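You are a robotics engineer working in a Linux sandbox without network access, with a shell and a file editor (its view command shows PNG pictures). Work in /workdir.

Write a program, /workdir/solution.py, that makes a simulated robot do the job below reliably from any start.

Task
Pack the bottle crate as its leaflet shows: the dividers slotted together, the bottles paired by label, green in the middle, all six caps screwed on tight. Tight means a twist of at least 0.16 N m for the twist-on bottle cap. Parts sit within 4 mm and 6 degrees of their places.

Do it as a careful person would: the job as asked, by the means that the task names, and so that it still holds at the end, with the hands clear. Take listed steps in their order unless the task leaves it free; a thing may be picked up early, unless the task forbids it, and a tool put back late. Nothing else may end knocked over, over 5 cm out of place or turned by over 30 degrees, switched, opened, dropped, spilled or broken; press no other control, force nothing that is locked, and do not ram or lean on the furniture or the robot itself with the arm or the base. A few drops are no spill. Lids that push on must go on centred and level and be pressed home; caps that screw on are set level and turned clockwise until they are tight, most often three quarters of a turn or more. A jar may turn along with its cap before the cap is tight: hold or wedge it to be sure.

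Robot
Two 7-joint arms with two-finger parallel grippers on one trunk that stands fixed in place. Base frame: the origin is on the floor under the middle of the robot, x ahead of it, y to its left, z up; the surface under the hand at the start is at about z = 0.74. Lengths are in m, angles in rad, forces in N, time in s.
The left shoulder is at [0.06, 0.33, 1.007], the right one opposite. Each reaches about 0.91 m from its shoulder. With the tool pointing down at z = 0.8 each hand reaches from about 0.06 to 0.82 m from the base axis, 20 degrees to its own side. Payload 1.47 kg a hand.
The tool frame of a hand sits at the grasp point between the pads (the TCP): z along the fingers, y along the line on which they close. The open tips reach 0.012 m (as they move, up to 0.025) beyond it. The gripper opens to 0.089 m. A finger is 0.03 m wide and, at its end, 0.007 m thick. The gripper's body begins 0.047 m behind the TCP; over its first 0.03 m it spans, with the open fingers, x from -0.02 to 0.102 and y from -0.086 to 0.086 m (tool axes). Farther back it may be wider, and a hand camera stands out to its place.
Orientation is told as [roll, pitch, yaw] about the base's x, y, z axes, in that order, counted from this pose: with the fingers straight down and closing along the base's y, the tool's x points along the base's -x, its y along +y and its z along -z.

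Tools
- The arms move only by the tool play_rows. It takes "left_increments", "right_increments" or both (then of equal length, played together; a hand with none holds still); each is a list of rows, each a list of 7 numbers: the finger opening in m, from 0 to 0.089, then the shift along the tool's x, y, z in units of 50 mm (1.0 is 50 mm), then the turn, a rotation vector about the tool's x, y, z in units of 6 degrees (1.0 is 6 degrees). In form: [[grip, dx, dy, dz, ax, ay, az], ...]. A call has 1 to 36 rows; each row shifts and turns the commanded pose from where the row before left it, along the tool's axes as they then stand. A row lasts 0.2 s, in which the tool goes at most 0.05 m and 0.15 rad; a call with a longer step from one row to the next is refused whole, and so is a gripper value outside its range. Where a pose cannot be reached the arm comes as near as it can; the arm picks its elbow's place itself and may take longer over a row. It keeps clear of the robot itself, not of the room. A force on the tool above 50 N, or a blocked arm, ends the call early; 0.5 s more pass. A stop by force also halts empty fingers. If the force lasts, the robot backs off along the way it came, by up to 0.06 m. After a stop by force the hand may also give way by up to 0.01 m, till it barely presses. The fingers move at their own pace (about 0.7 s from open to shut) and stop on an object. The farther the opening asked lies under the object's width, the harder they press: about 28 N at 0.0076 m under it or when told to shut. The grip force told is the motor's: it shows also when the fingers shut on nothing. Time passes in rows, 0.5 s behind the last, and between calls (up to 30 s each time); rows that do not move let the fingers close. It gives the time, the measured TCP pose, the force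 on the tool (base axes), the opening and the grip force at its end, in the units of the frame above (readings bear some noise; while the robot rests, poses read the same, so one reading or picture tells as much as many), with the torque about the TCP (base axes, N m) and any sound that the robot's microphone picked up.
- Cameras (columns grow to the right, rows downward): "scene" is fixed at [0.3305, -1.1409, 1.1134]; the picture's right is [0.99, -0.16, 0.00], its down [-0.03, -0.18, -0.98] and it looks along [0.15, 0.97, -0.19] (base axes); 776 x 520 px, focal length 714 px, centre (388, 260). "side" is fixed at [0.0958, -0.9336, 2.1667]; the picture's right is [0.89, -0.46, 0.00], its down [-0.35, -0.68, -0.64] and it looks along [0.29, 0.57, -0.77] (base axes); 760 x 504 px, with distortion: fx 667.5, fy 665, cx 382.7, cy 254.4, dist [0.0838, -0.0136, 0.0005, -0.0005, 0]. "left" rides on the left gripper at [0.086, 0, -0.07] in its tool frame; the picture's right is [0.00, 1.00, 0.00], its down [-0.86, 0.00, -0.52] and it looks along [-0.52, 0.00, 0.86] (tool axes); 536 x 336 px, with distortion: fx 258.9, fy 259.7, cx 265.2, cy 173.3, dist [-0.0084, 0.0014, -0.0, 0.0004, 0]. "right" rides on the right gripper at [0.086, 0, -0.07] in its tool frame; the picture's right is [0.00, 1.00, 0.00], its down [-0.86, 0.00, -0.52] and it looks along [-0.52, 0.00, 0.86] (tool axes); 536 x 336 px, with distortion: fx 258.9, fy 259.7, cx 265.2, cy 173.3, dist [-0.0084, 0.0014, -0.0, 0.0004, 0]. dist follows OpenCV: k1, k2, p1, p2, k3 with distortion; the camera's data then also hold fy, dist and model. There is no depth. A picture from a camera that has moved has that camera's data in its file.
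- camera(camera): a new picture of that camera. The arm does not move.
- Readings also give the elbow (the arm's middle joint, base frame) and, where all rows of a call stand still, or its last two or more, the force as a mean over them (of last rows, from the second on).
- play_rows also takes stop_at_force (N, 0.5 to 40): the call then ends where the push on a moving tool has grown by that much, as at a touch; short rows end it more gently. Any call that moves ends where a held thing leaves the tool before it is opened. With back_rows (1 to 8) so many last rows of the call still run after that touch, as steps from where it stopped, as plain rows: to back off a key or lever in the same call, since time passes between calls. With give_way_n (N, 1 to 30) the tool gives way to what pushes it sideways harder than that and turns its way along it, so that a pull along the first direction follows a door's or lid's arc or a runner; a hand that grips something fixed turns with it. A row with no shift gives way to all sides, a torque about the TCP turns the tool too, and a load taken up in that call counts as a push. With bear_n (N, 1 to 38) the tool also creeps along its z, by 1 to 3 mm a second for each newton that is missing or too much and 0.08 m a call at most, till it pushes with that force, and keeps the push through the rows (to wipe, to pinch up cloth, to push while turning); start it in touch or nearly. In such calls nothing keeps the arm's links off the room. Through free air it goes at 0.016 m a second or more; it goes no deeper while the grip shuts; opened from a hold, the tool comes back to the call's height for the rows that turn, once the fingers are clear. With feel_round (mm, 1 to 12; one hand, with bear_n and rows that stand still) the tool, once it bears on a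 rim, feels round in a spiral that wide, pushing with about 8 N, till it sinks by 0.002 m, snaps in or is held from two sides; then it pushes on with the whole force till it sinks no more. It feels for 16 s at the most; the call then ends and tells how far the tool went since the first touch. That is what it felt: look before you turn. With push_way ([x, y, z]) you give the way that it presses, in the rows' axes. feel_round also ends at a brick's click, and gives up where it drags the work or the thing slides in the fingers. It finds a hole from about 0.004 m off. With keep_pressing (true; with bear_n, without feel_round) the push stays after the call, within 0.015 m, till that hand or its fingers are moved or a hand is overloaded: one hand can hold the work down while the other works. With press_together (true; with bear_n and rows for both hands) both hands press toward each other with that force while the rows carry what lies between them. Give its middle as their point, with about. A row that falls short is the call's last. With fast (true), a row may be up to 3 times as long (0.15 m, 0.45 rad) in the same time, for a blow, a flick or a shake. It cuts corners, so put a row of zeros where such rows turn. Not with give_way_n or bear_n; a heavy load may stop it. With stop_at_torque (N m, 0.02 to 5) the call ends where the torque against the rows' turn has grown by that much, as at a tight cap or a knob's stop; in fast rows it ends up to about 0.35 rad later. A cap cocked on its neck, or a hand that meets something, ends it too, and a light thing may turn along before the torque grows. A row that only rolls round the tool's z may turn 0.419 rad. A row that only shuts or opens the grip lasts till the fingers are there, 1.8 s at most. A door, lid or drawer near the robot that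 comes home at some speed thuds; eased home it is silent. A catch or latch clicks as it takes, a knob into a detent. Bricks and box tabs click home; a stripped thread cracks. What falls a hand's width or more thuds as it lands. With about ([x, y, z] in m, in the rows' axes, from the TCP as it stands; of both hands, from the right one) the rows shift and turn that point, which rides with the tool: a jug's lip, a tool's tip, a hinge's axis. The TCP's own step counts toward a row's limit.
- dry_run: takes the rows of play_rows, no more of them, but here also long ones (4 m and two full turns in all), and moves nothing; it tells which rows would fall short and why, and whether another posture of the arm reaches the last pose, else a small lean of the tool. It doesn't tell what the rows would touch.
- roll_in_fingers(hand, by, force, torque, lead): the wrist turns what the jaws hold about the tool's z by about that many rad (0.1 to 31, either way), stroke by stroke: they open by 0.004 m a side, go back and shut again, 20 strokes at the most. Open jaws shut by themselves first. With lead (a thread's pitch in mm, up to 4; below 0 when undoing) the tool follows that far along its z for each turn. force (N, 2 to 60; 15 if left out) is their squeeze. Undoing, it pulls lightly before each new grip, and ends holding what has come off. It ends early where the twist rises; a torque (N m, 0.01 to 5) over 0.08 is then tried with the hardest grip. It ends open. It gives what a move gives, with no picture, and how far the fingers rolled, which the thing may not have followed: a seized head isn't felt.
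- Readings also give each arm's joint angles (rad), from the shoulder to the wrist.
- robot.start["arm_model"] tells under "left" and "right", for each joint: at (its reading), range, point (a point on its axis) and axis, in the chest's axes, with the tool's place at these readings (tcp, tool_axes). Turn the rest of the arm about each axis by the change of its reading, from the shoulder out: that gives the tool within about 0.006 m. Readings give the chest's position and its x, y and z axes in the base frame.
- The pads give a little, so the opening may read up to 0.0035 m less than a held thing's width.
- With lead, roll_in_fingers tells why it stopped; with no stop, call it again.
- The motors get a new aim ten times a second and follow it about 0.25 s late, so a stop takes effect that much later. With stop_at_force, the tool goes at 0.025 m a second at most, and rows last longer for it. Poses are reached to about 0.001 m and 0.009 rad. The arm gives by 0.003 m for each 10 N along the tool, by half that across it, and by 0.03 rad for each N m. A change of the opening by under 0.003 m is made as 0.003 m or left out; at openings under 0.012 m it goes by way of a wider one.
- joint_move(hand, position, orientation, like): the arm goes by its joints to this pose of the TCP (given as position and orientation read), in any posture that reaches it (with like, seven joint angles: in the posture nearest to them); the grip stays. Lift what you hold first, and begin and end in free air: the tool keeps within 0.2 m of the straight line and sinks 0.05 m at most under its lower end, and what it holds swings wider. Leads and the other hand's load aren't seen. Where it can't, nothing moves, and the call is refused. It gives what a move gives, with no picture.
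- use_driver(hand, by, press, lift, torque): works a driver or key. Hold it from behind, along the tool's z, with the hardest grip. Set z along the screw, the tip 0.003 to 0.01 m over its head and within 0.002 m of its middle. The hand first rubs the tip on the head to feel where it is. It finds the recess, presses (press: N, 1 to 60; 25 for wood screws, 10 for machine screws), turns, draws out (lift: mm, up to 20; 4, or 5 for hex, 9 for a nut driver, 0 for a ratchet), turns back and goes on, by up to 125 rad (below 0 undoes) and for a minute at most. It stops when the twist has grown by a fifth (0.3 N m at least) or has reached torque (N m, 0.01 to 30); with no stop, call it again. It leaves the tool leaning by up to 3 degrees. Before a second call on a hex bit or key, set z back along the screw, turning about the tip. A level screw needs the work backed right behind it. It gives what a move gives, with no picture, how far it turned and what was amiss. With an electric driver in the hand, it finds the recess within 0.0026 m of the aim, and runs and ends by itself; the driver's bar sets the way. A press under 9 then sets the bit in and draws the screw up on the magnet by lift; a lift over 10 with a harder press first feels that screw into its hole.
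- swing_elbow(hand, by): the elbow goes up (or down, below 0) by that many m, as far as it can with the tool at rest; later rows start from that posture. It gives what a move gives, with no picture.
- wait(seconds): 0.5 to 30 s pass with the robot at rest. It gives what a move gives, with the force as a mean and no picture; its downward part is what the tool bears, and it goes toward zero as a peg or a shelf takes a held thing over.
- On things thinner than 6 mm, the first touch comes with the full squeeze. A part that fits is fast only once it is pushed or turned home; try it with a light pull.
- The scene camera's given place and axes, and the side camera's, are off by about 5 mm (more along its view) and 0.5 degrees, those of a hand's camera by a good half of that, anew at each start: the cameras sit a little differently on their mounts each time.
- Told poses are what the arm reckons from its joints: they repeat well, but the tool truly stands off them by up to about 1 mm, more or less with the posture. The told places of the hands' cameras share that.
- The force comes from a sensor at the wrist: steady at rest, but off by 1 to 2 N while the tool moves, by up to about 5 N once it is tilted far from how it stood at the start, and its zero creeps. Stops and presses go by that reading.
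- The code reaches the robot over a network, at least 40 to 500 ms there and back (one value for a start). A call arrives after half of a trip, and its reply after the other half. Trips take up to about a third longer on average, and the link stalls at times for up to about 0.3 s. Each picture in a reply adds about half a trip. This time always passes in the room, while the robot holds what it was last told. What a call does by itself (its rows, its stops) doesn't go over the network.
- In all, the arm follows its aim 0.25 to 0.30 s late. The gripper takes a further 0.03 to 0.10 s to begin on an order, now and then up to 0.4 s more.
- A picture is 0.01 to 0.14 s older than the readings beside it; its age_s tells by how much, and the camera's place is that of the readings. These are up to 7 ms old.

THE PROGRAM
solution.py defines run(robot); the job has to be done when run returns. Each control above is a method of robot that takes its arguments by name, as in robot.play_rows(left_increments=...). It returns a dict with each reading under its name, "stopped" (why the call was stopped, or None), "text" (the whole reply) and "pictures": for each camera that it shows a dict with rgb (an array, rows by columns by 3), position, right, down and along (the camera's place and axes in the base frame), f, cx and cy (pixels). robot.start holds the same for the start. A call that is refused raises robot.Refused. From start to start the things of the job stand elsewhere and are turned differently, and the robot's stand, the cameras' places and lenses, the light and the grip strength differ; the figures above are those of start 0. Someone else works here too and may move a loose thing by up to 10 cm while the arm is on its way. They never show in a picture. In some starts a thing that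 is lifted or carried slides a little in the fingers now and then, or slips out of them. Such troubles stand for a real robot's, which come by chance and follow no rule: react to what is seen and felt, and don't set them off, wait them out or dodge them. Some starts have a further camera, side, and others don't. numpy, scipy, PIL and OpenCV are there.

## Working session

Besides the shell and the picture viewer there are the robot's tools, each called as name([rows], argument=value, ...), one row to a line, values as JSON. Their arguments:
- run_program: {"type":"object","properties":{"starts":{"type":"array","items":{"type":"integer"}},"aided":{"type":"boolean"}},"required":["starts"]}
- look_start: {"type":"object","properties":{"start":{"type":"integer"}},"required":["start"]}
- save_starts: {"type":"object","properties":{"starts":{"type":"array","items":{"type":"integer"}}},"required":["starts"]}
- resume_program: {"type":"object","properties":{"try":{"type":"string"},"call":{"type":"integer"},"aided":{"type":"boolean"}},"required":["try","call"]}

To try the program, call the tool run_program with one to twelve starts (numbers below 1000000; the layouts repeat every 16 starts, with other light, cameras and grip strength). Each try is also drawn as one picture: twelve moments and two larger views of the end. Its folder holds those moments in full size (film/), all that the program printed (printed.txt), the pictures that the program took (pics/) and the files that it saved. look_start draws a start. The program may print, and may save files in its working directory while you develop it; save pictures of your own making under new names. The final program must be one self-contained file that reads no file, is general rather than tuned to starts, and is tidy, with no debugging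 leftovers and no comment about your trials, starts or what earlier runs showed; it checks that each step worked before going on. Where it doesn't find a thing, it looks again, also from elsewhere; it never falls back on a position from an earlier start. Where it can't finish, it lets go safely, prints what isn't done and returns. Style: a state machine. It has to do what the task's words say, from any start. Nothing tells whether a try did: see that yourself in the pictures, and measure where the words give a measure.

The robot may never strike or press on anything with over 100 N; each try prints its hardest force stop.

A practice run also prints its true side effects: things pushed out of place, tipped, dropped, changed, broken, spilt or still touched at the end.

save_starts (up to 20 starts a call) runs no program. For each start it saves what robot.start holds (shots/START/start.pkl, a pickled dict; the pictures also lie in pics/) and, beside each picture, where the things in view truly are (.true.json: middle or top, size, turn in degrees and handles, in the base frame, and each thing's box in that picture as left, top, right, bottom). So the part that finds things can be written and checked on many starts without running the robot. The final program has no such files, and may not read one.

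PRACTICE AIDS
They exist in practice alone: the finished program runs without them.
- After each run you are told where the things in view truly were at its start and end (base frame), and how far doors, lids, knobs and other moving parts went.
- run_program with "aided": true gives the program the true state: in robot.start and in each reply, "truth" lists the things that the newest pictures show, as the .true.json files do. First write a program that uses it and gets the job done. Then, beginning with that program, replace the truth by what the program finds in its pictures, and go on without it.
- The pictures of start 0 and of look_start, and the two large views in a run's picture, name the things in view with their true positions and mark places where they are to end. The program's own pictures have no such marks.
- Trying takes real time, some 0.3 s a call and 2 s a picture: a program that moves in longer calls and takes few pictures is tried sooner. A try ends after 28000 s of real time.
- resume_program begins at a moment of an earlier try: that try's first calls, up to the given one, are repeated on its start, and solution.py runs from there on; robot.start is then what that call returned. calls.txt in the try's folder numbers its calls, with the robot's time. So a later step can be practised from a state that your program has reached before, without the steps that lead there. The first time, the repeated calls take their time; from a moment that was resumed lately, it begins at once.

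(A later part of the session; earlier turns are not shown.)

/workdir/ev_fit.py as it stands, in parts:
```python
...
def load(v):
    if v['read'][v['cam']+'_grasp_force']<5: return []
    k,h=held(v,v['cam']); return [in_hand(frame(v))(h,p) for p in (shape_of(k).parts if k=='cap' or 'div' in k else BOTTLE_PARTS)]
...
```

run_program(starts=[3004,3005,3006,3007,3008,3009,3010,3011,3012,3013,3014,3015])

```text
start 3004: the program ran to its end; ended at 866 s after 531 calls; force stops 0; side effects: none; picture: runs/030_start3004/film.png
truly, at the start (base frame, m): bottle crate middle [0.612, -0.054, 0.777], turned 165.0 degrees; long divider middle [0.757, -0.302, 0.779], turned -78.0 degrees; short divider middle [0.675, -0.32, 0.779], turned -78.0 degrees; short divider middle [0.716, -0.311, 0.779], turned -78.0 degrees; ripe mango bottle middle [0.784, 0.137, 0.814], turned 120.0 degrees; ripe mango bottle middle [0.557, 0.345, 0.814], turned -6.0 degrees; green mango bottle middle [0.517, 0.195, 0.814], turned 3.0 degrees; green mango bottle middle [0.649, 0.288, 0.814], turned -10.0 degrees; mango milk bottle middle [0.789, 0.236, 0.814], turned -127.0 degrees; mango milk bottle middle [0.633, 0.12, 0.814], turned -47.0 degrees; twist-on bottle cap middle [0.525, -0.185, 0.748], turned -90.0 degrees; twist-on bottle cap middle [0.501, -0.252, 0.748], turned -9.0 degrees; twist-on bottle cap middle [0.504, -0.35, 0.748], turned 61.0 degrees; twist-on bottle cap middle [0.601, -0.184, 0.748], turned -87.0 degrees; twist-on bottle cap middle [0.608, -0.248, 0.748], turned -91.0 degrees; twist-on bottle cap middle [0.57, -0.34, 0.748], turned -11.0 degrees
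truly, at the end (base frame, m): bottle crate middle [0.571, 0.001, 0.777], turned -180.0 degrees; long divider middle [0.571, 0.001, 0.779], turned 0.0 degrees; short divider middle [0.539, 0.001, 0.779], turned 90.0 degrees; short divider middle [0.602, 0.001, 0.779], turned 90.0 degrees; ripe mango bottle middle [0.633, 0.032, 0.822], turned 33.0 degrees; ripe mango bottle middle [0.634, -0.029, 0.822], turned -45.0 degrees; green mango bottle middle [0.572, -0.029, 0.822], turned 13.0 degrees; green mango bottle middle [0.571, 0.032, 0.822], turned -25.0 degrees; mango milk bottle middle [0.507, 0.031, 0.822], turned -152.0 degrees; mango milk bottle middle [0.508, -0.031, 0.822], turned -68.0 degrees; twist-on bottle cap middle [0.633, 0.032, 0.891], turned -100.0 degrees; twist-on bottle cap middle [0.571, 0.032, 0.891], turned -27.0 degrees; twist-on bottle cap middle [0.507, 0.031, 0.891], turned 41.0 degrees; twist-on bottle cap middle [0.634, -0.029, 0.891], turned -95.0 degrees; twist-on bottle cap middle [0.572, -0.029, 0.891], turned -137.0 degrees; twist-on bottle cap middle [0.508, -0.031, 0.891], turned -126.0 degrees
A red bottle's cap is tight, at 0.33 N m.
A green bottle's cap is tight, at 0.29 N m.
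A blue bottle's cap is tight, at 0.28 N m.
A red bottle's cap is tight, at 0.34 N m.
A green bottle's cap is tight, at 0.32 N m.
A blue bottle's cap is tight, at 0.38 N m.
The crate is packed and all six caps are tight.

start 3005: the program ran to its end; ended at 935 s after 544 calls; force stops 0; side effects: none; picture: runs/030_start3005/film.png
truly, at the start (base frame, m): bottle crate middle [0.624, -0.105, 0.777], turned 170.0 degrees; long divider middle [0.693, -0.306, 0.779], turned -98.0 degrees; short divider middle [0.61, -0.294, 0.779], turned -98.0 degrees; short divider middle [0.651, -0.3, 0.779], turned -98.0 degrees; ripe mango bottle middle [0.606, 0.107, 0.814], turned -6.0 degrees; ripe mango bottle middle [0.469, 0.315, 0.814], turned 56.0 degrees; green mango bottle middle [0.412, 0.185, 0.814], turned -8.0 degrees; green mango bottle middle [0.833, 0.212, 0.814], turned -142.0 degrees; mango milk bottle middle [0.583, 0.205, 0.814], turned 105.0 degrees; mango milk bottle middle [0.484, 0.067, 0.814], turned 14.0 degrees; twist-on bottle cap middle [0.45, -0.097, 0.748], turned 81.0 degrees; twist-on bottle cap middle [0.458, -0.31, 0.748], turned -124.0 degrees; twist-on bottle cap middle [0.426, -0.39, 0.748], turned -46.0 degrees; twist-on bottle cap middle [0.422, -0.206, 0.748], turned 144.0 degrees; twist-on bottle cap middle [0.543, -0.277, 0.748], turned -85.0 degrees; twist-on bottle cap middle [0.526, -0.358, 0.748], turned -10.0 degrees
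truly, at the end (base frame, m): bottle crate middle [0.525, -0.061, 0.777], turned 180.0 degrees; long divider middle [0.525, -0.06, 0.779], turned 180.0 degrees; short divider middle [0.493, -0.06, 0.779], turned -90.0 degrees; short divider middle [0.556, -0.061, 0.779], turned -90.0 degrees; ripe mango bottle middle [0.587, -0.028, 0.822], turned -62.0 degrees; ripe mango bottle middle [0.587, -0.091, 0.822], turned 12.0 degrees; green mango bottle middle [0.524, -0.092, 0.822], turned 0.0 degrees; green mango bottle middle [0.524, -0.03, 0.822], turned -152.0 degrees; mango milk bottle middle [0.461, -0.028, 0.822], turned 75.0 degrees; mango milk bottle middle [0.46, -0.091, 0.822], turned -39.0 degrees; twist-on bottle cap middle [0.587, -0.091, 0.891], turned 160.0 degrees; twist-on bottle cap middle [0.524, -0.03, 0.891], turned -137.0 degrees; twist-on bottle cap middle [0.461, -0.028, 0.891], turned -56.0 degrees; twist-on bottle cap middle [0.587, -0.028, 0.891], turned 138.0 degrees; twist-on bottle cap middle [0.524, -0.092, 0.891], turned 179.0 degrees; twist-on bottle cap middle [0.46, -0.091, 0.891], turned -76.0 degrees
A red bottle's cap is tight, at 0.42 N m.
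A green bottle's cap is tight, at 0.29 N m.
A blue bottle's cap is tight, at 0.34 N m.
A red bottle's cap is tight, at 0.31 N m.
A green bottle's cap is tight, at 0.34 N m.
A blue bottle's cap is tight, at 0.38 N m.
The crate is packed and all six caps are tight.

start 3006: the program ran to its end; ended at 945 s after 535 calls; force stops 0; side effects: none; picture: runs/030_start3006/film.png
truly, at the start (base frame, m): bottle crate middle [0.515, 0.071, 0.777], turned -86.0 degrees; long divider middle [0.719, -0.21, 0.779], turned -62.0 degrees; short divider middle [0.645, -0.249, 0.779], turned -62.0 degrees; short divider middle [0.682, -0.229, 0.779], turned -62.0 degrees; ripe mango bottle middle [0.666, 0.168, 0.814], turned 179.0 degrees; ripe mango bottle middle [0.455, 0.421, 0.814], turned -12.0 degrees; green mango bottle middle [0.425, 0.285, 0.814], turned 111.0 degrees; green mango bottle middle [0.546, 0.385, 0.814], turned -114.0 degrees; mango milk bottle middle [0.63, 0.271, 0.814], turned 161.0 degrees; mango milk bottle middle [0.365, 0.135, 0.814], turned -97.0 degrees; twist-on bottle cap middle [0.369, -0.083, 0.748], turned 46.0 degrees; twist-on bottle cap middle [0.392, -0.159, 0.748], turned 176.0 degrees; twist-on bottle cap middle [0.359, -0.291, 0.748], turned 59.0 degrees; twist-on bottle cap middle [0.36, -0.012, 0.748], turned -118.0 degrees; twist-on bottle cap middle [0.52, -0.197, 0.748], turned -105.0 degrees; twist-on bottle cap middle [0.502, -0.322, 0.748], turned 100.0 degrees
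truly, at the end (base frame, m): bottle crate middle [0.522, 0.071, 0.777], turned 0.0 degrees; long divider middle [0.522, 0.071, 0.779], turned -1.0 degrees; short divider middle [0.491, 0.071, 0.779], turned 90.0 degrees; short divider middle [0.553, 0.071, 0.779], turned 90.0 degrees; ripe mango bottle middle [0.584, 0.101, 0.822], turned 120.0 degrees; ripe mango bottle middle [0.585, 0.039, 0.822], turned -57.0 degrees; green mango bottle middle [0.522, 0.04, 0.822], turned 100.0 degrees; green mango bottle middle [0.522, 0.103, 0.822], turned -130.0 degrees; mango milk bottle middle [0.459, 0.104, 0.822], turned 149.0 degrees; mango milk bottle middle [0.459, 0.043, 0.822], turned -87.0 degrees; twist-on bottle cap middle [0.584, 0.101, 0.891], turned 24.0 degrees; twist-on bottle cap middle [0.522, 0.103, 0.891], turned -116.0 degrees; twist-on bottle cap middle [0.459, 0.104, 0.891], turned -61.0 degrees; twist-on bottle cap middle [0.585, 0.039, 0.891], turned 79.0 degrees; twist-on bottle cap middle [0.522, 0.04, 0.891], turned 155.0 degrees; twist-on bottle cap middle [0.459, 0.043, 0.891], turned 80.0 degrees
START_CAP: the cap has slid in the fingers
A red bottle's cap is tight, at 0.32 N m.
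A green bottle's cap is tight, at 0.29 N m.
A blue bottle's cap is tight, at 0.28 N m.
A red bottle's cap is tight, at 0.28 N m.
A green bottle's cap is tight, at 0.27 N m.
A blue bottle's cap is tight, at 0.35 N m.
The crate is packed and all six caps are tight.

start 3007: the program ran to its end; ended at 990 s after 569 calls; force stops 0; side effects: none; picture: runs/030_start3007/film.png
truly, at the start (base frame, m): bottle crate middle [0.625, 0.095, 0.777], turned -90.0 degrees; long divider middle [0.748, -0.178, 0.779], turned -90.0 degrees; short divider middle [0.664, -0.179, 0.779], turned -90.0 degrees; short divider middle [0.706, -0.178, 0.779], turned -90.0 degrees; ripe mango bottle middle [0.738, 0.276, 0.814], turned -45.0 degrees; ripe mango bottle middle [0.542, 0.457, 0.814], turned -75.0 degrees; green mango bottle middle [0.496, 0.354, 0.814], turned -174.0 degrees; green mango bottle middle [0.892, 0.452, 0.814], turned 1.0 degrees; mango milk bottle middle [0.635, 0.424, 0.814], turned -171.0 degrees; mango milk bottle middle [0.536, 0.254, 0.814], turned -53.0 degrees; twist-on bottle cap middle [0.47, 0.049, 0.748], turned -160.0 degrees; twist-on bottle cap middle [0.503, -0.127, 0.748], turned -91.0 degrees; twist-on bottle cap middle [0.449, -0.218, 0.748], turned 165.0 degrees; twist-on bottle cap middle [0.511, -0.026, 0.748], turned 68.0 degrees; twist-on bottle cap middle [0.605, -0.097, 0.748], turned 0.0 degrees; twist-on bottle cap middle [0.579, -0.162, 0.748], turned -79.0 degrees
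truly, at the end (base frame, m): bottle crate middle [0.539, 0.046, 0.777], turned 180.0 degrees; long divider middle [0.539, 0.046, 0.779], turned 180.0 degrees; short divider middle [0.507, 0.047, 0.779], turned -90.0 degrees; short divider middle [0.57, 0.046, 0.779], turned -90.0 degrees; ripe mango bottle middle [0.603, 0.077, 0.822], turned -139.0 degrees; ripe mango bottle middle [0.6, 0.016, 0.822], turned -106.0 degrees; green mango bottle middle [0.54, 0.015, 0.822], turned 179.0 degrees; green mango bottle middle [0.539, 0.077, 0.822], turned -33.0 degrees; mango milk bottle middle [0.476, 0.078, 0.822], turned 162.0 degrees; mango milk bottle middle [0.475, 0.016, 0.822], turned -100.0 degrees; twist-on bottle cap middle [0.603, 0.077, 0.891], turned -21.0 degrees; twist-on bottle cap middle [0.54, 0.015, 0.891], turned -116.0 degrees; twist-on bottle cap middle [0.476, 0.078, 0.891], turned 41.0 degrees; twist-on bottle cap middle [0.475, 0.016, 0.891], turned -112.0 degrees; twist-on bottle cap middle [0.6, 0.016, 0.891], turned -26.0 degrees; twist-on bottle cap middle [0.539, 0.077, 0.891], turned -174.0 degrees
SET_CRATE: the cap is not seen
A red bottle's cap is tight, at 0.27 N m.
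A green bottle's cap is tight, at 0.29 N m.
A blue bottle's cap is tight, at 0.33 N m.
A red bottle's cap is tight, at 0.27 N m.
A green bottle's cap is tight, at 0.33 N m.
A blue bottle's cap is tight, at 0.28 N m.
The crate is packed and all six caps are tight.

start 3008: the program ran to its end; ended at 990 s after 580 calls; force stops 0; side effects: none; picture: runs/030_start3008/film.png
truly, at the start (base frame, m): bottle crate middle [0.623, 0.091, 0.777], turned 93.0 degrees; long divider middle [0.755, -0.171, 0.779], turned -81.0 degrees; short divider middle [0.672, -0.184, 0.779], turned -81.0 degrees; short divider middle [0.713, -0.178, 0.779], turned -81.0 degrees; ripe mango bottle middle [0.75, 0.09, 0.814], turned -105.0 degrees; ripe mango bottle middle [0.591, 0.428, 0.814], turned 36.0 degrees; green mango bottle middle [0.497, 0.335, 0.814], turned -92.0 degrees; green mango bottle middle [0.854, 0.414, 0.814], turned 40.0 degrees; mango milk bottle middle [0.752, 0.371, 0.814], turned -166.0 degrees; mango milk bottle middle [0.625, 0.276, 0.814], turned -166.0 degrees; twist-on bottle cap middle [0.496, 0.071, 0.748], turned 113.0 degrees; twist-on bottle cap middle [0.459, -0.063, 0.748], turned 179.0 degrees; twist-on bottle cap middle [0.448, -0.202, 0.748], turned -39.0 degrees; twist-on bottle cap middle [0.559, -0.098, 0.748], turned -159.0 degrees; twist-on bottle cap middle [0.598, -0.165, 0.748], turned -94.0 degrees; twist-on bottle cap middle [0.566, -0.244, 0.748], turned -127.0 degrees
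truly, at the end (base frame, m): bottle crate middle [0.548, 0.041, 0.777], turned 163.0 degrees; long divider middle [0.548, 0.041, 0.779], turned 163.0 degrees; short divider middle [0.518, 0.05, 0.779], turned -107.0 degrees; short divider middle [0.578, 0.031, 0.779], turned -107.0 degrees; ripe mango bottle middle [0.618, 0.054, 0.822], turned -126.0 degrees; ripe mango bottle middle [0.6, -0.008, 0.822], turned -11.0 degrees; green mango bottle middle [0.54, 0.011, 0.822], turned -115.0 degrees; green mango bottle middle [0.557, 0.071, 0.822], turned 0.0 degrees; mango milk bottle middle [0.497, 0.09, 0.822], turned 159.0 degrees; mango milk bottle middle [0.479, 0.029, 0.822], turned 178.0 degrees; twist-on bottle cap middle [0.54, 0.011, 0.891], turned -35.0 degrees; twist-on bottle cap middle [0.6, -0.008, 0.891], turned 161.0 degrees; twist-on bottle cap middle [0.479, 0.029, 0.891], turned -50.0 degrees; twist-on bottle cap middle [0.618, 0.054, 0.891], turned -164.0 degrees; twist-on bottle cap middle [0.557, 0.071, 0.891], turned 175.0 degrees; twist-on bottle cap middle [0.497, 0.09, 0.891], turned 153.0 degrees
TAKE_CAP: the fingers closed to 0.0000 m, which is no cap
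A red bottle's cap is tight, at 0.34 N m.
A green bottle's cap is tight, at 0.28 N m.
A blue bottle's cap is tight, at 0.29 N m.
A red bottle's cap is tight, at 0.42 N m.
A green bottle's cap is tight, at 0.33 N m.
A blue bottle's cap is tight, at 0.27 N m.
The crate is packed and all six caps are tight.

start 3009: the program ran to its end; ended at 1054 s after 530 calls; force stops 0; side effects: none; picture: runs/030_start3009/film.png
truly, at the start (base frame, m): bottle crate middle [0.612, 0.0, 0.777], turned -81.0 degrees; long divider middle [0.732, -0.265, 0.779], turned -90.0 degrees; short divider middle [0.648, -0.265, 0.779], turned -90.0 degrees; short divider middle [0.69, -0.265, 0.779], turned -90.0 degrees; ripe mango bottle middle [0.704, 0.169, 0.814], turned 155.0 degrees; ripe mango bottle middle [0.537, 0.355, 0.814], turned 169.0 degrees; green mango bottle middle [0.479, 0.159, 0.814], turned -1.0 degrees; green mango bottle middle [0.653, 0.351, 0.814], turned 103.0 degrees; mango milk bottle middle [0.766, 0.292, 0.814], turned 86.0 degrees; mango milk bottle middle [0.525, 0.245, 0.814], turned -121.0 degrees; twist-on bottle cap middle [0.461, -0.135, 0.748], turned -62.0 degrees; twist-on bottle cap middle [0.441, -0.256, 0.748], turned -165.0 degrees; twist-on bottle cap middle [0.482, -0.326, 0.748], turned 149.0 degrees; twist-on bottle cap middle [0.545, -0.182, 0.748], turned 24.0 degrees; twist-on bottle cap middle [0.565, -0.286, 0.748], turned -6.0 degrees; twist-on bottle cap middle [0.617, -0.374, 0.748], turned 78.0 degrees
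truly, at the end (base frame, m): bottle crate middle [0.57, 0.001, 0.777], turned -1.0 degrees; long divider middle [0.57, 0.001, 0.779], turned 179.0 degrees; short divider middle [0.539, 0.001, 0.779], turned -91.0 degrees; short divider middle [0.601, 0.0, 0.779], turned -91.0 degrees; ripe mango bottle middle [0.633, 0.032, 0.822], turned 83.0 degrees; ripe mango bottle middle [0.633, -0.03, 0.822], turned 129.0 degrees; green mango bottle middle [0.569, -0.031, 0.822], turned -18.0 degrees; green mango bottle middle [0.57, 0.033, 0.822], turned 79.0 degrees; mango milk bottle middle [0.507, 0.032, 0.822], turned 91.0 degrees; mango milk bottle middle [0.507, -0.031, 0.822], turned -157.0 degrees; twist-on bottle cap middle [0.633, -0.03, 0.891], turned -88.0 degrees; twist-on bottle cap middle [0.57, 0.033, 0.891], turned 173.0 degrees; twist-on bottle cap middle [0.507, -0.031, 0.891], turned 13.0 degrees; twist-on bottle cap middle [0.633, 0.032, 0.891], turned 1.0 degrees; twist-on bottle cap middle [0.569, -0.031, 0.891], turned -43.0 degrees; twist-on bottle cap middle [0.507, 0.032, 0.891], turned 79.0 degrees
A red bottle's cap is tight, at 0.30 N m.
A green bottle's cap is tight, at 0.34 N m.
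A blue bottle's cap is tight, at 0.26 N m.
A red bottle's cap is tight, at 0.30 N m.
A green bottle's cap is tight, at 0.31 N m.
A blue bottle's cap is tight, at 0.40 N m.
The crate is packed and all six caps are tight.

start 3010: the program ran to its end; ended at 982 s after 571 calls; force stops 0; side effects: none; picture: runs/030_start3010/film.png
truly, at the start (base frame, m): bottle crate middle [0.696, 0.019, 0.777], turned -102.0 degrees; long divider middle [0.782, -0.215, 0.779], turned -90.0 degrees; short divider middle [0.698, -0.215, 0.779], turned -90.0 degrees; short divider middle [0.74, -0.215, 0.779], turned -90.0 degrees; ripe mango bottle middle [0.772, 0.22, 0.814], turned -172.0 degrees; ripe mango bottle middle [0.558, 0.408, 0.814], turned 172.0 degrees; green mango bottle middle [0.555, 0.326, 0.814], turned -27.0 degrees; green mango bottle middle [0.926, 0.35, 0.814], turned 45.0 degrees; mango milk bottle middle [0.681, 0.332, 0.814], turned 27.0 degrees; mango milk bottle middle [0.535, 0.192, 0.814], turned -106.0 degrees; twist-on bottle cap middle [0.477, -0.075, 0.748], turned -172.0 degrees; twist-on bottle cap middle [0.546, -0.195, 0.748], turned -68.0 degrees; twist-on bottle cap middle [0.511, -0.311, 0.748], turned -106.0 degrees; twist-on bottle cap middle [0.516, 0.06, 0.748], turned -179.0 degrees; twist-on bottle cap middle [0.634, -0.201, 0.748], turned 101.0 degrees; twist-on bottle cap middle [0.591, -0.28, 0.748], turned 45.0 degrees
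truly, at the end (base frame, m): bottle crate middle [0.569, 0.002, 0.777], turned -180.0 degrees; long divider middle [0.569, 0.001, 0.779], turned -180.0 degrees; short divider middle [0.538, 0.001, 0.779], turned -90.0 degrees; short divider middle [0.6, 0.002, 0.779], turned -90.0 degrees; ripe mango bottle middle [0.632, 0.034, 0.822], turned 114.0 degrees; ripe mango bottle middle [0.631, -0.03, 0.822], turned 125.0 degrees; green mango bottle middle [0.568, -0.03, 0.822], turned -33.0 degrees; green mango bottle middle [0.57, 0.032, 0.822], turned 28.0 degrees; mango milk bottle middle [0.506, 0.032, 0.822], turned 17.0 degrees; mango milk bottle middle [0.505, -0.031, 0.822], turned -92.0 degrees; twist-on bottle cap middle [0.632, 0.034, 0.891], turned 160.0 degrees; twist-on bottle cap middle [0.568, -0.03, 0.891], turned -102.0 degrees; twist-on bottle cap middle [0.505, -0.031, 0.891], turned -130.0 degrees; twist-on bottle cap middle [0.631, -0.03, 0.891], turned 36.0 degrees; twist-on bottle cap middle [0.506, 0.032, 0.891], turned -31.0 degrees; twist-on bottle cap middle [0.57, 0.032, 0.891], turned -7.0 degrees
A red bottle's cap is tight, at 0.37 N m.
A green bottle's cap is tight, at 0.33 N m.
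A blue bottle's cap is tight, at 0.35 N m.
A red bottle's cap is tight, at 0.31 N m.
A green bottle's cap is tight, at 0.29 N m.
A blue bottle's cap is tight, at 0.32 N m.
The crate is packed and all six caps are tight.

start 3011: the program ran to its end; ended at 884 s after 557 calls; force stops 0; side effects: none; picture: runs/030_start3011/film.png
truly, at the start (base frame, m): bottle crate middle [0.644, 0.041, 0.777], turned -90.0 degrees; long divider middle [0.76, -0.207, 0.779], turned -89.0 degrees; short divider middle [0.676, -0.208, 0.779], turned -89.0 degrees; short divider middle [0.718, -0.207, 0.779], turned -89.0 degrees; ripe mango bottle middle [0.744, 0.216, 0.814], turned 110.0 degrees; ripe mango bottle middle [0.473, 0.275, 0.814], turned 150.0 degrees; green mango bottle middle [0.566, 0.324, 0.814], turned -46.0 degrees; green mango bottle middle [0.751, 0.406, 0.814], turned -44.0 degrees; mango milk bottle middle [0.635, 0.211, 0.814], turned 38.0 degrees; mango milk bottle middle [0.451, 0.095, 0.814], turned -179.0 degrees; twist-on bottle cap middle [0.479, -0.151, 0.748], turned -145.0 degrees; twist-on bottle cap middle [0.454, -0.233, 0.748], turned 71.0 degrees; twist-on bottle cap middle [0.453, -0.303, 0.748], turned -53.0 degrees; twist-on bottle cap middle [0.601, -0.121, 0.748], turned -142.0 degrees; twist-on bottle cap middle [0.6, -0.189, 0.748], turned -86.0 degrees; twist-on bottle cap middle [0.592, -0.266, 0.748], turned 106.0 degrees
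truly, at the end (base frame, m): bottle crate middle [0.56, 0.015, 0.777], turned 0.0 degrees; long divider middle [0.56, 0.015, 0.779], turned -180.0 degrees; short divider middle [0.529, 0.015, 0.779], turned -90.0 degrees; short divider middle [0.591, 0.015, 0.779], turned -90.0 degrees; ripe mango bottle middle [0.623, 0.047, 0.822], turned 51.0 degrees; ripe mango bottle middle [0.623, -0.016, 0.822], turned 104.0 degrees; green mango bottle middle [0.561, -0.017, 0.822], turned -54.0 degrees; green mango bottle middle [0.56, 0.048, 0.822], turned -70.0 degrees; mango milk bottle middle [0.497, 0.046, 0.822], turned 47.0 degrees; mango milk bottle middle [0.497, -0.017, 0.822], turned 152.0 degrees; twist-on bottle cap middle [0.623, 0.047, 0.891], turned -165.0 degrees; twist-on bottle cap middle [0.56, 0.048, 0.891], turned 49.0 degrees; twist-on bottle cap middle [0.497, 0.046, 0.891], turned -72.0 degrees; twist-on bottle cap middle [0.623, -0.016, 0.891], turned -169.0 degrees; twist-on bottle cap middle [0.561, -0.017, 0.891], turned -171.0 degrees; twist-on bottle cap middle [0.497, -0.017, 0.891], turned -17.0 degrees
A red bottle's cap is tight, at 0.31 N m.
A green bottle's cap is tight, at 0.33 N m.
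A blue bottle's cap is tight, at 0.35 N m.
A red bottle's cap is tight, at 0.27 N m.
A green bottle's cap is tight, at 0.30 N m.
A blue bottle's cap is tight, at 0.37 N m.
The crate is packed and all six caps are tight.

start 3012: the program ran to its end; ended at 1002 s after 603 calls; force stops 0; side effects: none; picture: runs/030_start3012/film.png
truly, at the start (base frame, m): bottle crate middle [0.537, 0.0, 0.777], turned -96.0 degrees; long divider middle [0.645, -0.298, 0.779], turned -88.0 degrees; short divider middle [0.561, -0.301, 0.779], turned -88.0 degrees; short divider middle [0.603, -0.299, 0.779], turned -88.0 degrees; ripe mango bottle middle [0.627, 0.187, 0.814], turned -64.0 degrees; ripe mango bottle middle [0.432, 0.377, 0.814], turned 8.0 degrees; green mango bottle middle [0.367, 0.13, 0.814], turned -2.0 degrees; green mango bottle middle [0.741, 0.326, 0.814], turned 8.0 degrees; mango milk bottle middle [0.545, 0.287, 0.814], turned -176.0 degrees; mango milk bottle middle [0.465, 0.164, 0.814], turned -155.0 degrees; twist-on bottle cap middle [0.361, -0.024, 0.748], turned 110.0 degrees; twist-on bottle cap middle [0.376, -0.249, 0.748], turned -18.0 degrees; twist-on bottle cap middle [0.355, -0.361, 0.748], turned -68.0 degrees; twist-on bottle cap middle [0.563, -0.177, 0.748], turned 1.0 degrees; twist-on bottle cap middle [0.487, -0.245, 0.748], turned -21.0 degrees; twist-on bottle cap middle [0.42, -0.365, 0.748], turned -172.0 degrees
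truly, at the end (base frame, m): bottle crate middle [0.546, 0.002, 0.777], turned 179.0 degrees; long divider middle [0.546, 0.001, 0.779], turned 179.0 degrees; short divider middle [0.515, 0.001, 0.779], turned -91.0 degrees; short divider middle [0.577, 0.001, 0.779], turned -91.0 degrees; ripe mango bottle middle [0.61, 0.033, 0.822], turned -103.0 degrees; ripe mango bottle middle [0.608, -0.032, 0.822], turned -35.0 degrees; green mango bottle middle [0.546, -0.03, 0.822], turned 7.0 degrees; green mango bottle middle [0.545, 0.032, 0.822], turned -6.0 degrees; mango milk bottle middle [0.484, 0.034, 0.822], turned 146.0 degrees; mango milk bottle middle [0.483, -0.03, 0.822], turned -178.0 degrees; twist-on bottle cap middle [0.61, 0.033, 0.891], turned -101.0 degrees; twist-on bottle cap middle [0.545, 0.032, 0.891], turned -143.0 degrees; twist-on bottle cap middle [0.484, 0.034, 0.891], turned 163.0 degrees; twist-on bottle cap middle [0.608, -0.032, 0.891], turned -135.0 degrees; twist-on bottle cap middle [0.546, -0.03, 0.891], turned -79.0 degrees; twist-on bottle cap middle [0.483, -0.03, 0.891], turned -133.0 degrees
START_CAP: stopped in row 12 (right hand): the held thing left the tool; the commanded pose is now the measured one
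A red bottle's cap is tight, at 0.29 N m.
A green bottle's cap is tight, at 0.33 N m.
A blue bottle's cap is tight, at 0.31 N m.
A red bottle's cap is tight, at 0.27 N m.
A green bottle's cap is tight, at 0.29 N m.
A blue bottle's cap is tight, at 0.26 N m.
The crate is packed and all six caps are tight.

start 3013: the program ran to its end; ended at 1081 s after 550 calls; force stops 0; side effects: none; picture: runs/030_start3013/film.png
truly, at the start (base frame, m): bottle crate middle [0.569, 0.004, 0.777], turned -96.0 degrees; long divider middle [0.697, -0.24, 0.779], turned -77.0 degrees; short divider middle [0.616, -0.26, 0.779], turned -77.0 degrees; short divider middle [0.657, -0.25, 0.779], turned -77.0 degrees; ripe mango bottle middle [0.674, 0.169, 0.814], turned 69.0 degrees; ripe mango bottle middle [0.502, 0.347, 0.814], turned -26.0 degrees; green mango bottle middle [0.42, 0.247, 0.814], turned 4.0 degrees; green mango bottle middle [0.854, 0.313, 0.814], turned -1.0 degrees; mango milk bottle middle [0.62, 0.285, 0.814], turned 166.0 degrees; mango milk bottle middle [0.43, 0.07, 0.814], turned 43.0 degrees; twist-on bottle cap middle [0.412, -0.144, 0.748], turned 52.0 degrees; twist-on bottle cap middle [0.414, -0.256, 0.748], turned -92.0 degrees; twist-on bottle cap middle [0.427, -0.344, 0.748], turned -77.0 degrees; twist-on bottle cap middle [0.527, -0.167, 0.748], turned -62.0 degrees; twist-on bottle cap middle [0.47, -0.246, 0.748], turned 93.0 degrees; twist-on bottle cap middle [0.527, -0.371, 0.748], turned -109.0 degrees
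truly, at the end (base frame, m): bottle crate middle [0.567, -0.013, 0.777], turned -164.0 degrees; long divider middle [0.567, -0.013, 0.779], turned 16.0 degrees; short divider middle [0.536, -0.021, 0.779], turned 106.0 degrees; short divider middle [0.597, -0.005, 0.779], turned 106.0 degrees; ripe mango bottle middle [0.619, 0.035, 0.822], turned -1.0 degrees; ripe mango bottle middle [0.636, -0.026, 0.822], turned -69.0 degrees; green mango bottle middle [0.575, -0.042, 0.822], turned 10.0 degrees; green mango bottle middle [0.557, 0.017, 0.822], turned -84.0 degrees; mango milk bottle middle [0.496, 0.0, 0.822], turned 95.0 degrees; mango milk bottle middle [0.515, -0.061, 0.822], turned 65.0 degrees; twist-on bottle cap middle [0.619, 0.035, 0.891], turned -12.0 degrees; twist-on bottle cap middle [0.557, 0.017, 0.891], turned 144.0 degrees; twist-on bottle cap middle [0.515, -0.061, 0.891], turned -109.0 degrees; twist-on bottle cap middle [0.636, -0.026, 0.891], turned -112.0 degrees; twist-on bottle cap middle [0.575, -0.042, 0.891], turned 0.0 degrees; twist-on bottle cap middle [0.496, 0.0, 0.891], turned 120.0 degrees
A red bottle's cap is tight, at 0.36 N m.
A green bottle's cap is tight, at 0.31 N m.
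A blue bottle's cap is tight, at 0.32 N m.
A red bottle's cap is tight, at 0.27 N m.
A green bottle's cap is tight, at 0.27 N m.
A blue bottle's cap is tight, at 0.29 N m.
The crate is packed and all six caps are tight.

start 3014: the program ran to its end; ended at 1007 s after 583 calls; force stops 0; side effects: none; picture: runs/030_start3014/film.png
truly, at the start (base frame, m): bottle crate middle [0.607, 0.037, 0.777], turned -75.0 degrees; long divider middle [0.693, -0.258, 0.779], turned -91.0 degrees; short divider middle [0.609, -0.256, 0.779], turned -91.0 degrees; short divider middle [0.651, -0.257, 0.779], turned -91.0 degrees; ripe mango bottle middle [0.631, 0.221, 0.814], turned -158.0 degrees; ripe mango bottle middle [0.557, 0.409, 0.814], turned -25.0 degrees; green mango bottle middle [0.435, 0.313, 0.814], turned -25.0 degrees; green mango bottle middle [0.757, 0.338, 0.814], turned -23.0 degrees; mango milk bottle middle [0.586, 0.316, 0.814], turned -47.0 degrees; mango milk bottle middle [0.501, 0.223, 0.814], turned 133.0 degrees; twist-on bottle cap middle [0.414, 0.084, 0.748], turned -149.0 degrees; twist-on bottle cap middle [0.412, -0.163, 0.748], turned 48.0 degrees; twist-on bottle cap middle [0.438, -0.295, 0.748], turned -108.0 degrees; twist-on bottle cap middle [0.63, -0.125, 0.748], turned -118.0 degrees; twist-on bottle cap middle [0.549, -0.12, 0.748], turned -88.0 degrees; twist-on bottle cap middle [0.516, -0.195, 0.748], turned -9.0 degrees
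truly, at the end (base frame, m): bottle crate middle [0.566, 0.018, 0.777], turned 0.0 degrees; long divider middle [0.566, 0.019, 0.779], turned -180.0 degrees; short divider middle [0.536, 0.019, 0.779], turned -90.0 degrees; short divider middle [0.597, 0.019, 0.779], turned -90.0 degrees; ripe mango bottle middle [0.63, 0.051, 0.822], turned 124.0 degrees; ripe mango bottle middle [0.629, -0.012, 0.822], turned -70.0 degrees; green mango bottle middle [0.566, -0.012, 0.822], turned -33.0 degrees; green mango bottle middle [0.565, 0.049, 0.822], turned -79.0 degrees; mango milk bottle middle [0.503, 0.05, 0.822], turned -49.0 degrees; mango milk bottle middle [0.503, -0.012, 0.822], turned 138.0 degrees; twist-on bottle cap middle [0.566, -0.012, 0.891], turned 39.0 degrees; twist-on bottle cap middle [0.503, -0.012, 0.891], turned 16.0 degrees; twist-on bottle cap middle [0.503, 0.05, 0.891], turned 127.0 degrees; twist-on bottle cap middle [0.63, 0.051, 0.891], turned -157.0 degrees; twist-on bottle cap middle [0.629, -0.012, 0.891], turned -118.0 degrees; twist-on bottle cap middle [0.565, 0.049, 0.891], turned -37.0 degrees
SET_CRATE: the cap is not seen
A red bottle's cap is tight, at 0.26 N m.
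A green bottle's cap is tight, at 0.35 N m.
A blue bottle's cap is tight, at 0.29 N m.
A red bottle's cap is tight, at 0.31 N m.
A green bottle's cap is tight, at 0.26 N m.
A blue bottle's cap is tight, at 0.26 N m.
The crate is packed and all six caps are tight.

start 3015: the program ran to its end; ended at 1000 s after 559 calls; force stops 0; side effects: none; picture: runs/030_start3015/film.png
truly, at the start (base frame, m): bottle crate middle [0.673, 0.117, 0.777], turned 6.0 degrees; long divider middle [0.746, -0.081, 0.779], turned -88.0 degrees; short divider middle [0.662, -0.085, 0.779], turned -88.0 degrees; short divider middle [0.704, -0.083, 0.779], turned -88.0 degrees; ripe mango bottle middle [0.687, 0.37, 0.814], turned 29.0 degrees; ripe mango bottle middle [0.632, 0.489, 0.814], turned 87.0 degrees; green mango bottle middle [0.552, 0.411, 0.814], turned 81.0 degrees; green mango bottle middle [0.778, 0.51, 0.814], turned -110.0 degrees; mango milk bottle middle [0.847, 0.41, 0.814], turned -83.0 degrees; mango milk bottle middle [0.542, 0.289, 0.814], turned 42.0 degrees; twist-on bottle cap middle [0.456, -0.042, 0.748], turned -117.0 degrees; twist-on bottle cap middle [0.451, -0.123, 0.748], turned -94.0 degrees; twist-on bottle cap middle [0.457, -0.255, 0.748], turned -137.0 degrees; twist-on bottle cap middle [0.461, 0.154, 0.748], turned 109.0 degrees; twist-on bottle cap middle [0.593, -0.091, 0.748], turned 122.0 degrees; twist-on bottle cap middle [0.568, -0.215, 0.748], turned -162.0 degrees
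truly, at the end (base frame, m): bottle crate middle [0.543, 0.027, 0.777], turned 17.0 degrees; long divider middle [0.543, 0.028, 0.779], turned -163.0 degrees; short divider middle [0.514, 0.018, 0.779], turned -73.0 degrees; short divider middle [0.572, 0.036, 0.779], turned -73.0 degrees; ripe mango bottle middle [0.594, 0.077, 0.822], turned -60.0 degrees; ripe mango bottle middle [0.613, 0.015, 0.822], turned 50.0 degrees; green mango bottle middle [0.554, 0.0, 0.822], turned 69.0 degrees; green mango bottle middle [0.534, 0.059, 0.822], turned -160.0 degrees; mango milk bottle middle [0.474, 0.039, 0.822], turned 179.0 degrees; mango milk bottle middle [0.492, -0.02, 0.822], turned -6.0 degrees; twist-on bottle cap middle [0.594, 0.077, 0.891], turned -131.0 degrees; twist-on bottle cap middle [0.554, 0.0, 0.891], turned -112.0 degrees; twist-on bottle cap middle [0.492, -0.02, 0.891], turned -154.0 degrees; twist-on bottle cap middle [0.613, 0.015, 0.891], turned -124.0 degrees; twist-on bottle cap middle [0.474, 0.039, 0.891], turned 106.0 degrees; twist-on bottle cap middle [0.534, 0.059, 0.891], turned 70.0 degrees
A red bottle's cap is tight, at 0.33 N m.
A green bottle's cap is tight, at 0.26 N m.
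A blue bottle's cap is tight, at 0.41 N m.
A red bottle's cap is tight, at 0.27 N m.
A green bottle's cap is tight, at 0.34 N m.
A blue bottle's cap is tight, at 0.28 N m.
The crate is packed and all six caps are tight.
```

```bash
cd /workdir; ls runs/030_start3012 runs/030_start3012/film; cat fin.py | head -30; python3 -c "
from PIL import Image; print(Image.open('runs/030_start3012/film.png').size)"
```

```text
runs/030_start3012:
calls.txt
film
film.png
pics
printed.txt
solution.py

runs/030_start3012/film:
00_0s.png
01_36s.png
02_78s.png
03_119s.png
04_168s.png
05_232s.png
06_323s.png
07_452s.png
08_626s.png
09_733s.png
10_859s.png
11_1002s.png
# final errors from the last views' truth (aided) ; and counts of centring
import sys,re,numpy as np; from data import *
for d in sys.argv[1:]:
    t=open(d+'/printed.txt').read()
    tw=re.findall(r'at (\S+) N m',t); print(d[9:],'centre',len(re.findall('centre/grasp',t)),'twists',' '.join(tw),'strokes',len(re.findall('tighten_cap/grasp',t))-6,'see_hold',len(re.findall('PIC \w+ place_bottle/see_hold',t)),'caplooks',len(re.findall('PIC \w+ start_cap ',t)),'leant',t.count('leant'),
      'Fmax',max(np.linalg.norm(eval(x)) for x in re.findall(r' F (\[.*?\])',t)).round(1))
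(1280, 1000)
```

View /workdir/runs/030_start3012/film.png

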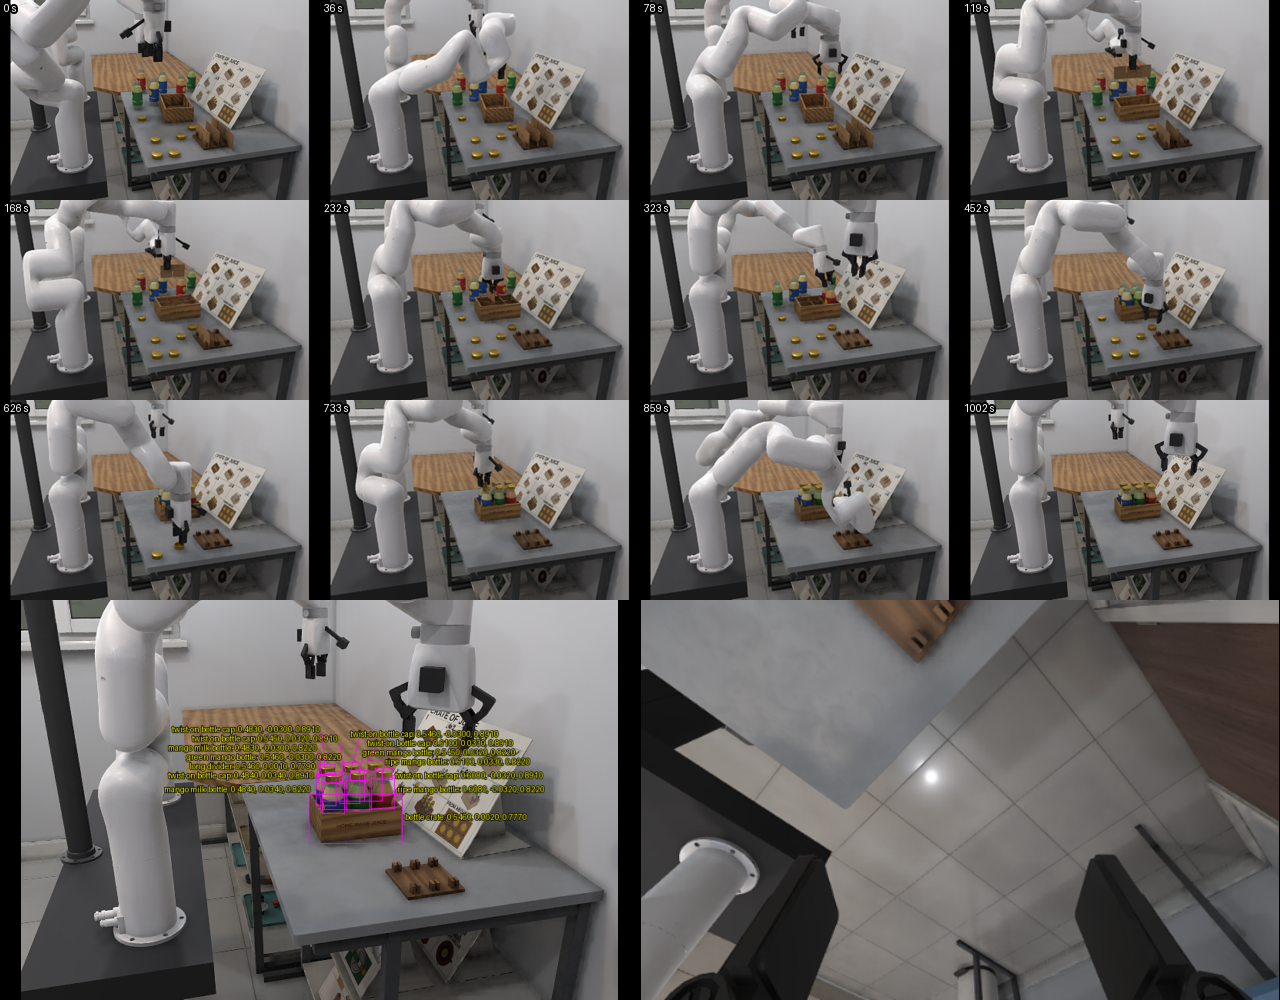

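```bash
cd /workdir && python3 - <<'E'
import cv2,glob,json,numpy as np
E={3004:((571,1,-180),[(633,32),(634,-29),(572,-29),(571,32),(507,31),(508,-31)]),
3005:((525,-61,180),[(587,-28),(587,-91),(524,-92),(524,-30),(461,-28),(460,-91)]),
3006:((522,71,0),[(584,101),(585,39),(522,40),(522,103),(459,104),(459,43)]),
3007:((539,46,180),[(603,77),(600,16),(540,15),(539,77),(476,78),(475,16)]),
3008:((548,41,163),[(618,54),(600,-8),(540,11),(557,71),(497,90),(479,29)]),
3009:((570,1,-1),[(633,32),(633,-30),(569,-31),(570,33),(507,32),(507,-31)]),
3010:((569,2,180),[(632,34),(631,-30),(568,-30),(570,32),(506,32),(505,-31)]),
3011:((560,15,0),[(623,47),(623,-16),(561,-17),(560,48),(497,46),(497,-17)]),
3012:((546,2,179),[(610,33),(608,-32),(546,-30),(545,32),(484,34),(483,-30)]),
3013:((567,-13,-164),[(619,35),(636,-26),(575,-42),(557,17),(496,0),(515,-61)]),
3014:((566,18,0),[(630,51),(629,-12),(566,-12),(565,49),(503,50),(503,-12)]),
3015:((543,27,17),[(594,77),(613,15),(554,0),(534,59),(474,39),(492,-20)])}
ims=[]
for s,(c,B) in E.items():
    cells=[complex(*c[:2])+np.exp(1j*np.radians(c[2]))*complex(63*i,31.5*j) for i in(-1,0,1) for j in(-1,1)]
    print(s,'%.1f'%max(min(abs(complex(*b)-k) for k in cells) for b in B),end='; ')
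    d=f'runs/030_start{s}'; im=cv2.imread(sorted(glob.glob(d+'/film/*'))[-1]); 
    f=glob.glob(d+'/pics/*scene.json')
    j=json.load(open(f[0] if f else 'start0/pics/000_scene.json')); q=(np.array([c[0]/1e3,c[1]/1e3,.82])-j['position'])@np.transpose([j['right'],j['down'],j['along']]); p=q[:2]/q[2]*j['f']+[j['cx'],j['cy']]
    im=cv2.resize(cv2.getRectSubPix(im,(200,150),(float(p[0]),float(p[1]))),None,fx=1.7,fy=1.7,interpolation=cv2.INTER_CUBIC); cv2.putText(im,f'{s} yaw {c[2]}',(2,12),0,.45,(0,255,255)); ims.append(im)
cv2.imwrite('pics/m.png',np.vstack([np.hstack(ims[i:i+4]) for i in(0,4,8)]))
E
```

```text
3004 1.8; 3005 2.5; 3006 3.5; 3007 2.5; 3008 1.4; 3009 1.7; 3010 1.8; 3011 1.5; 3012 2.2; 3013 1.8; 3014 1.8; 3015 3.6; 
```

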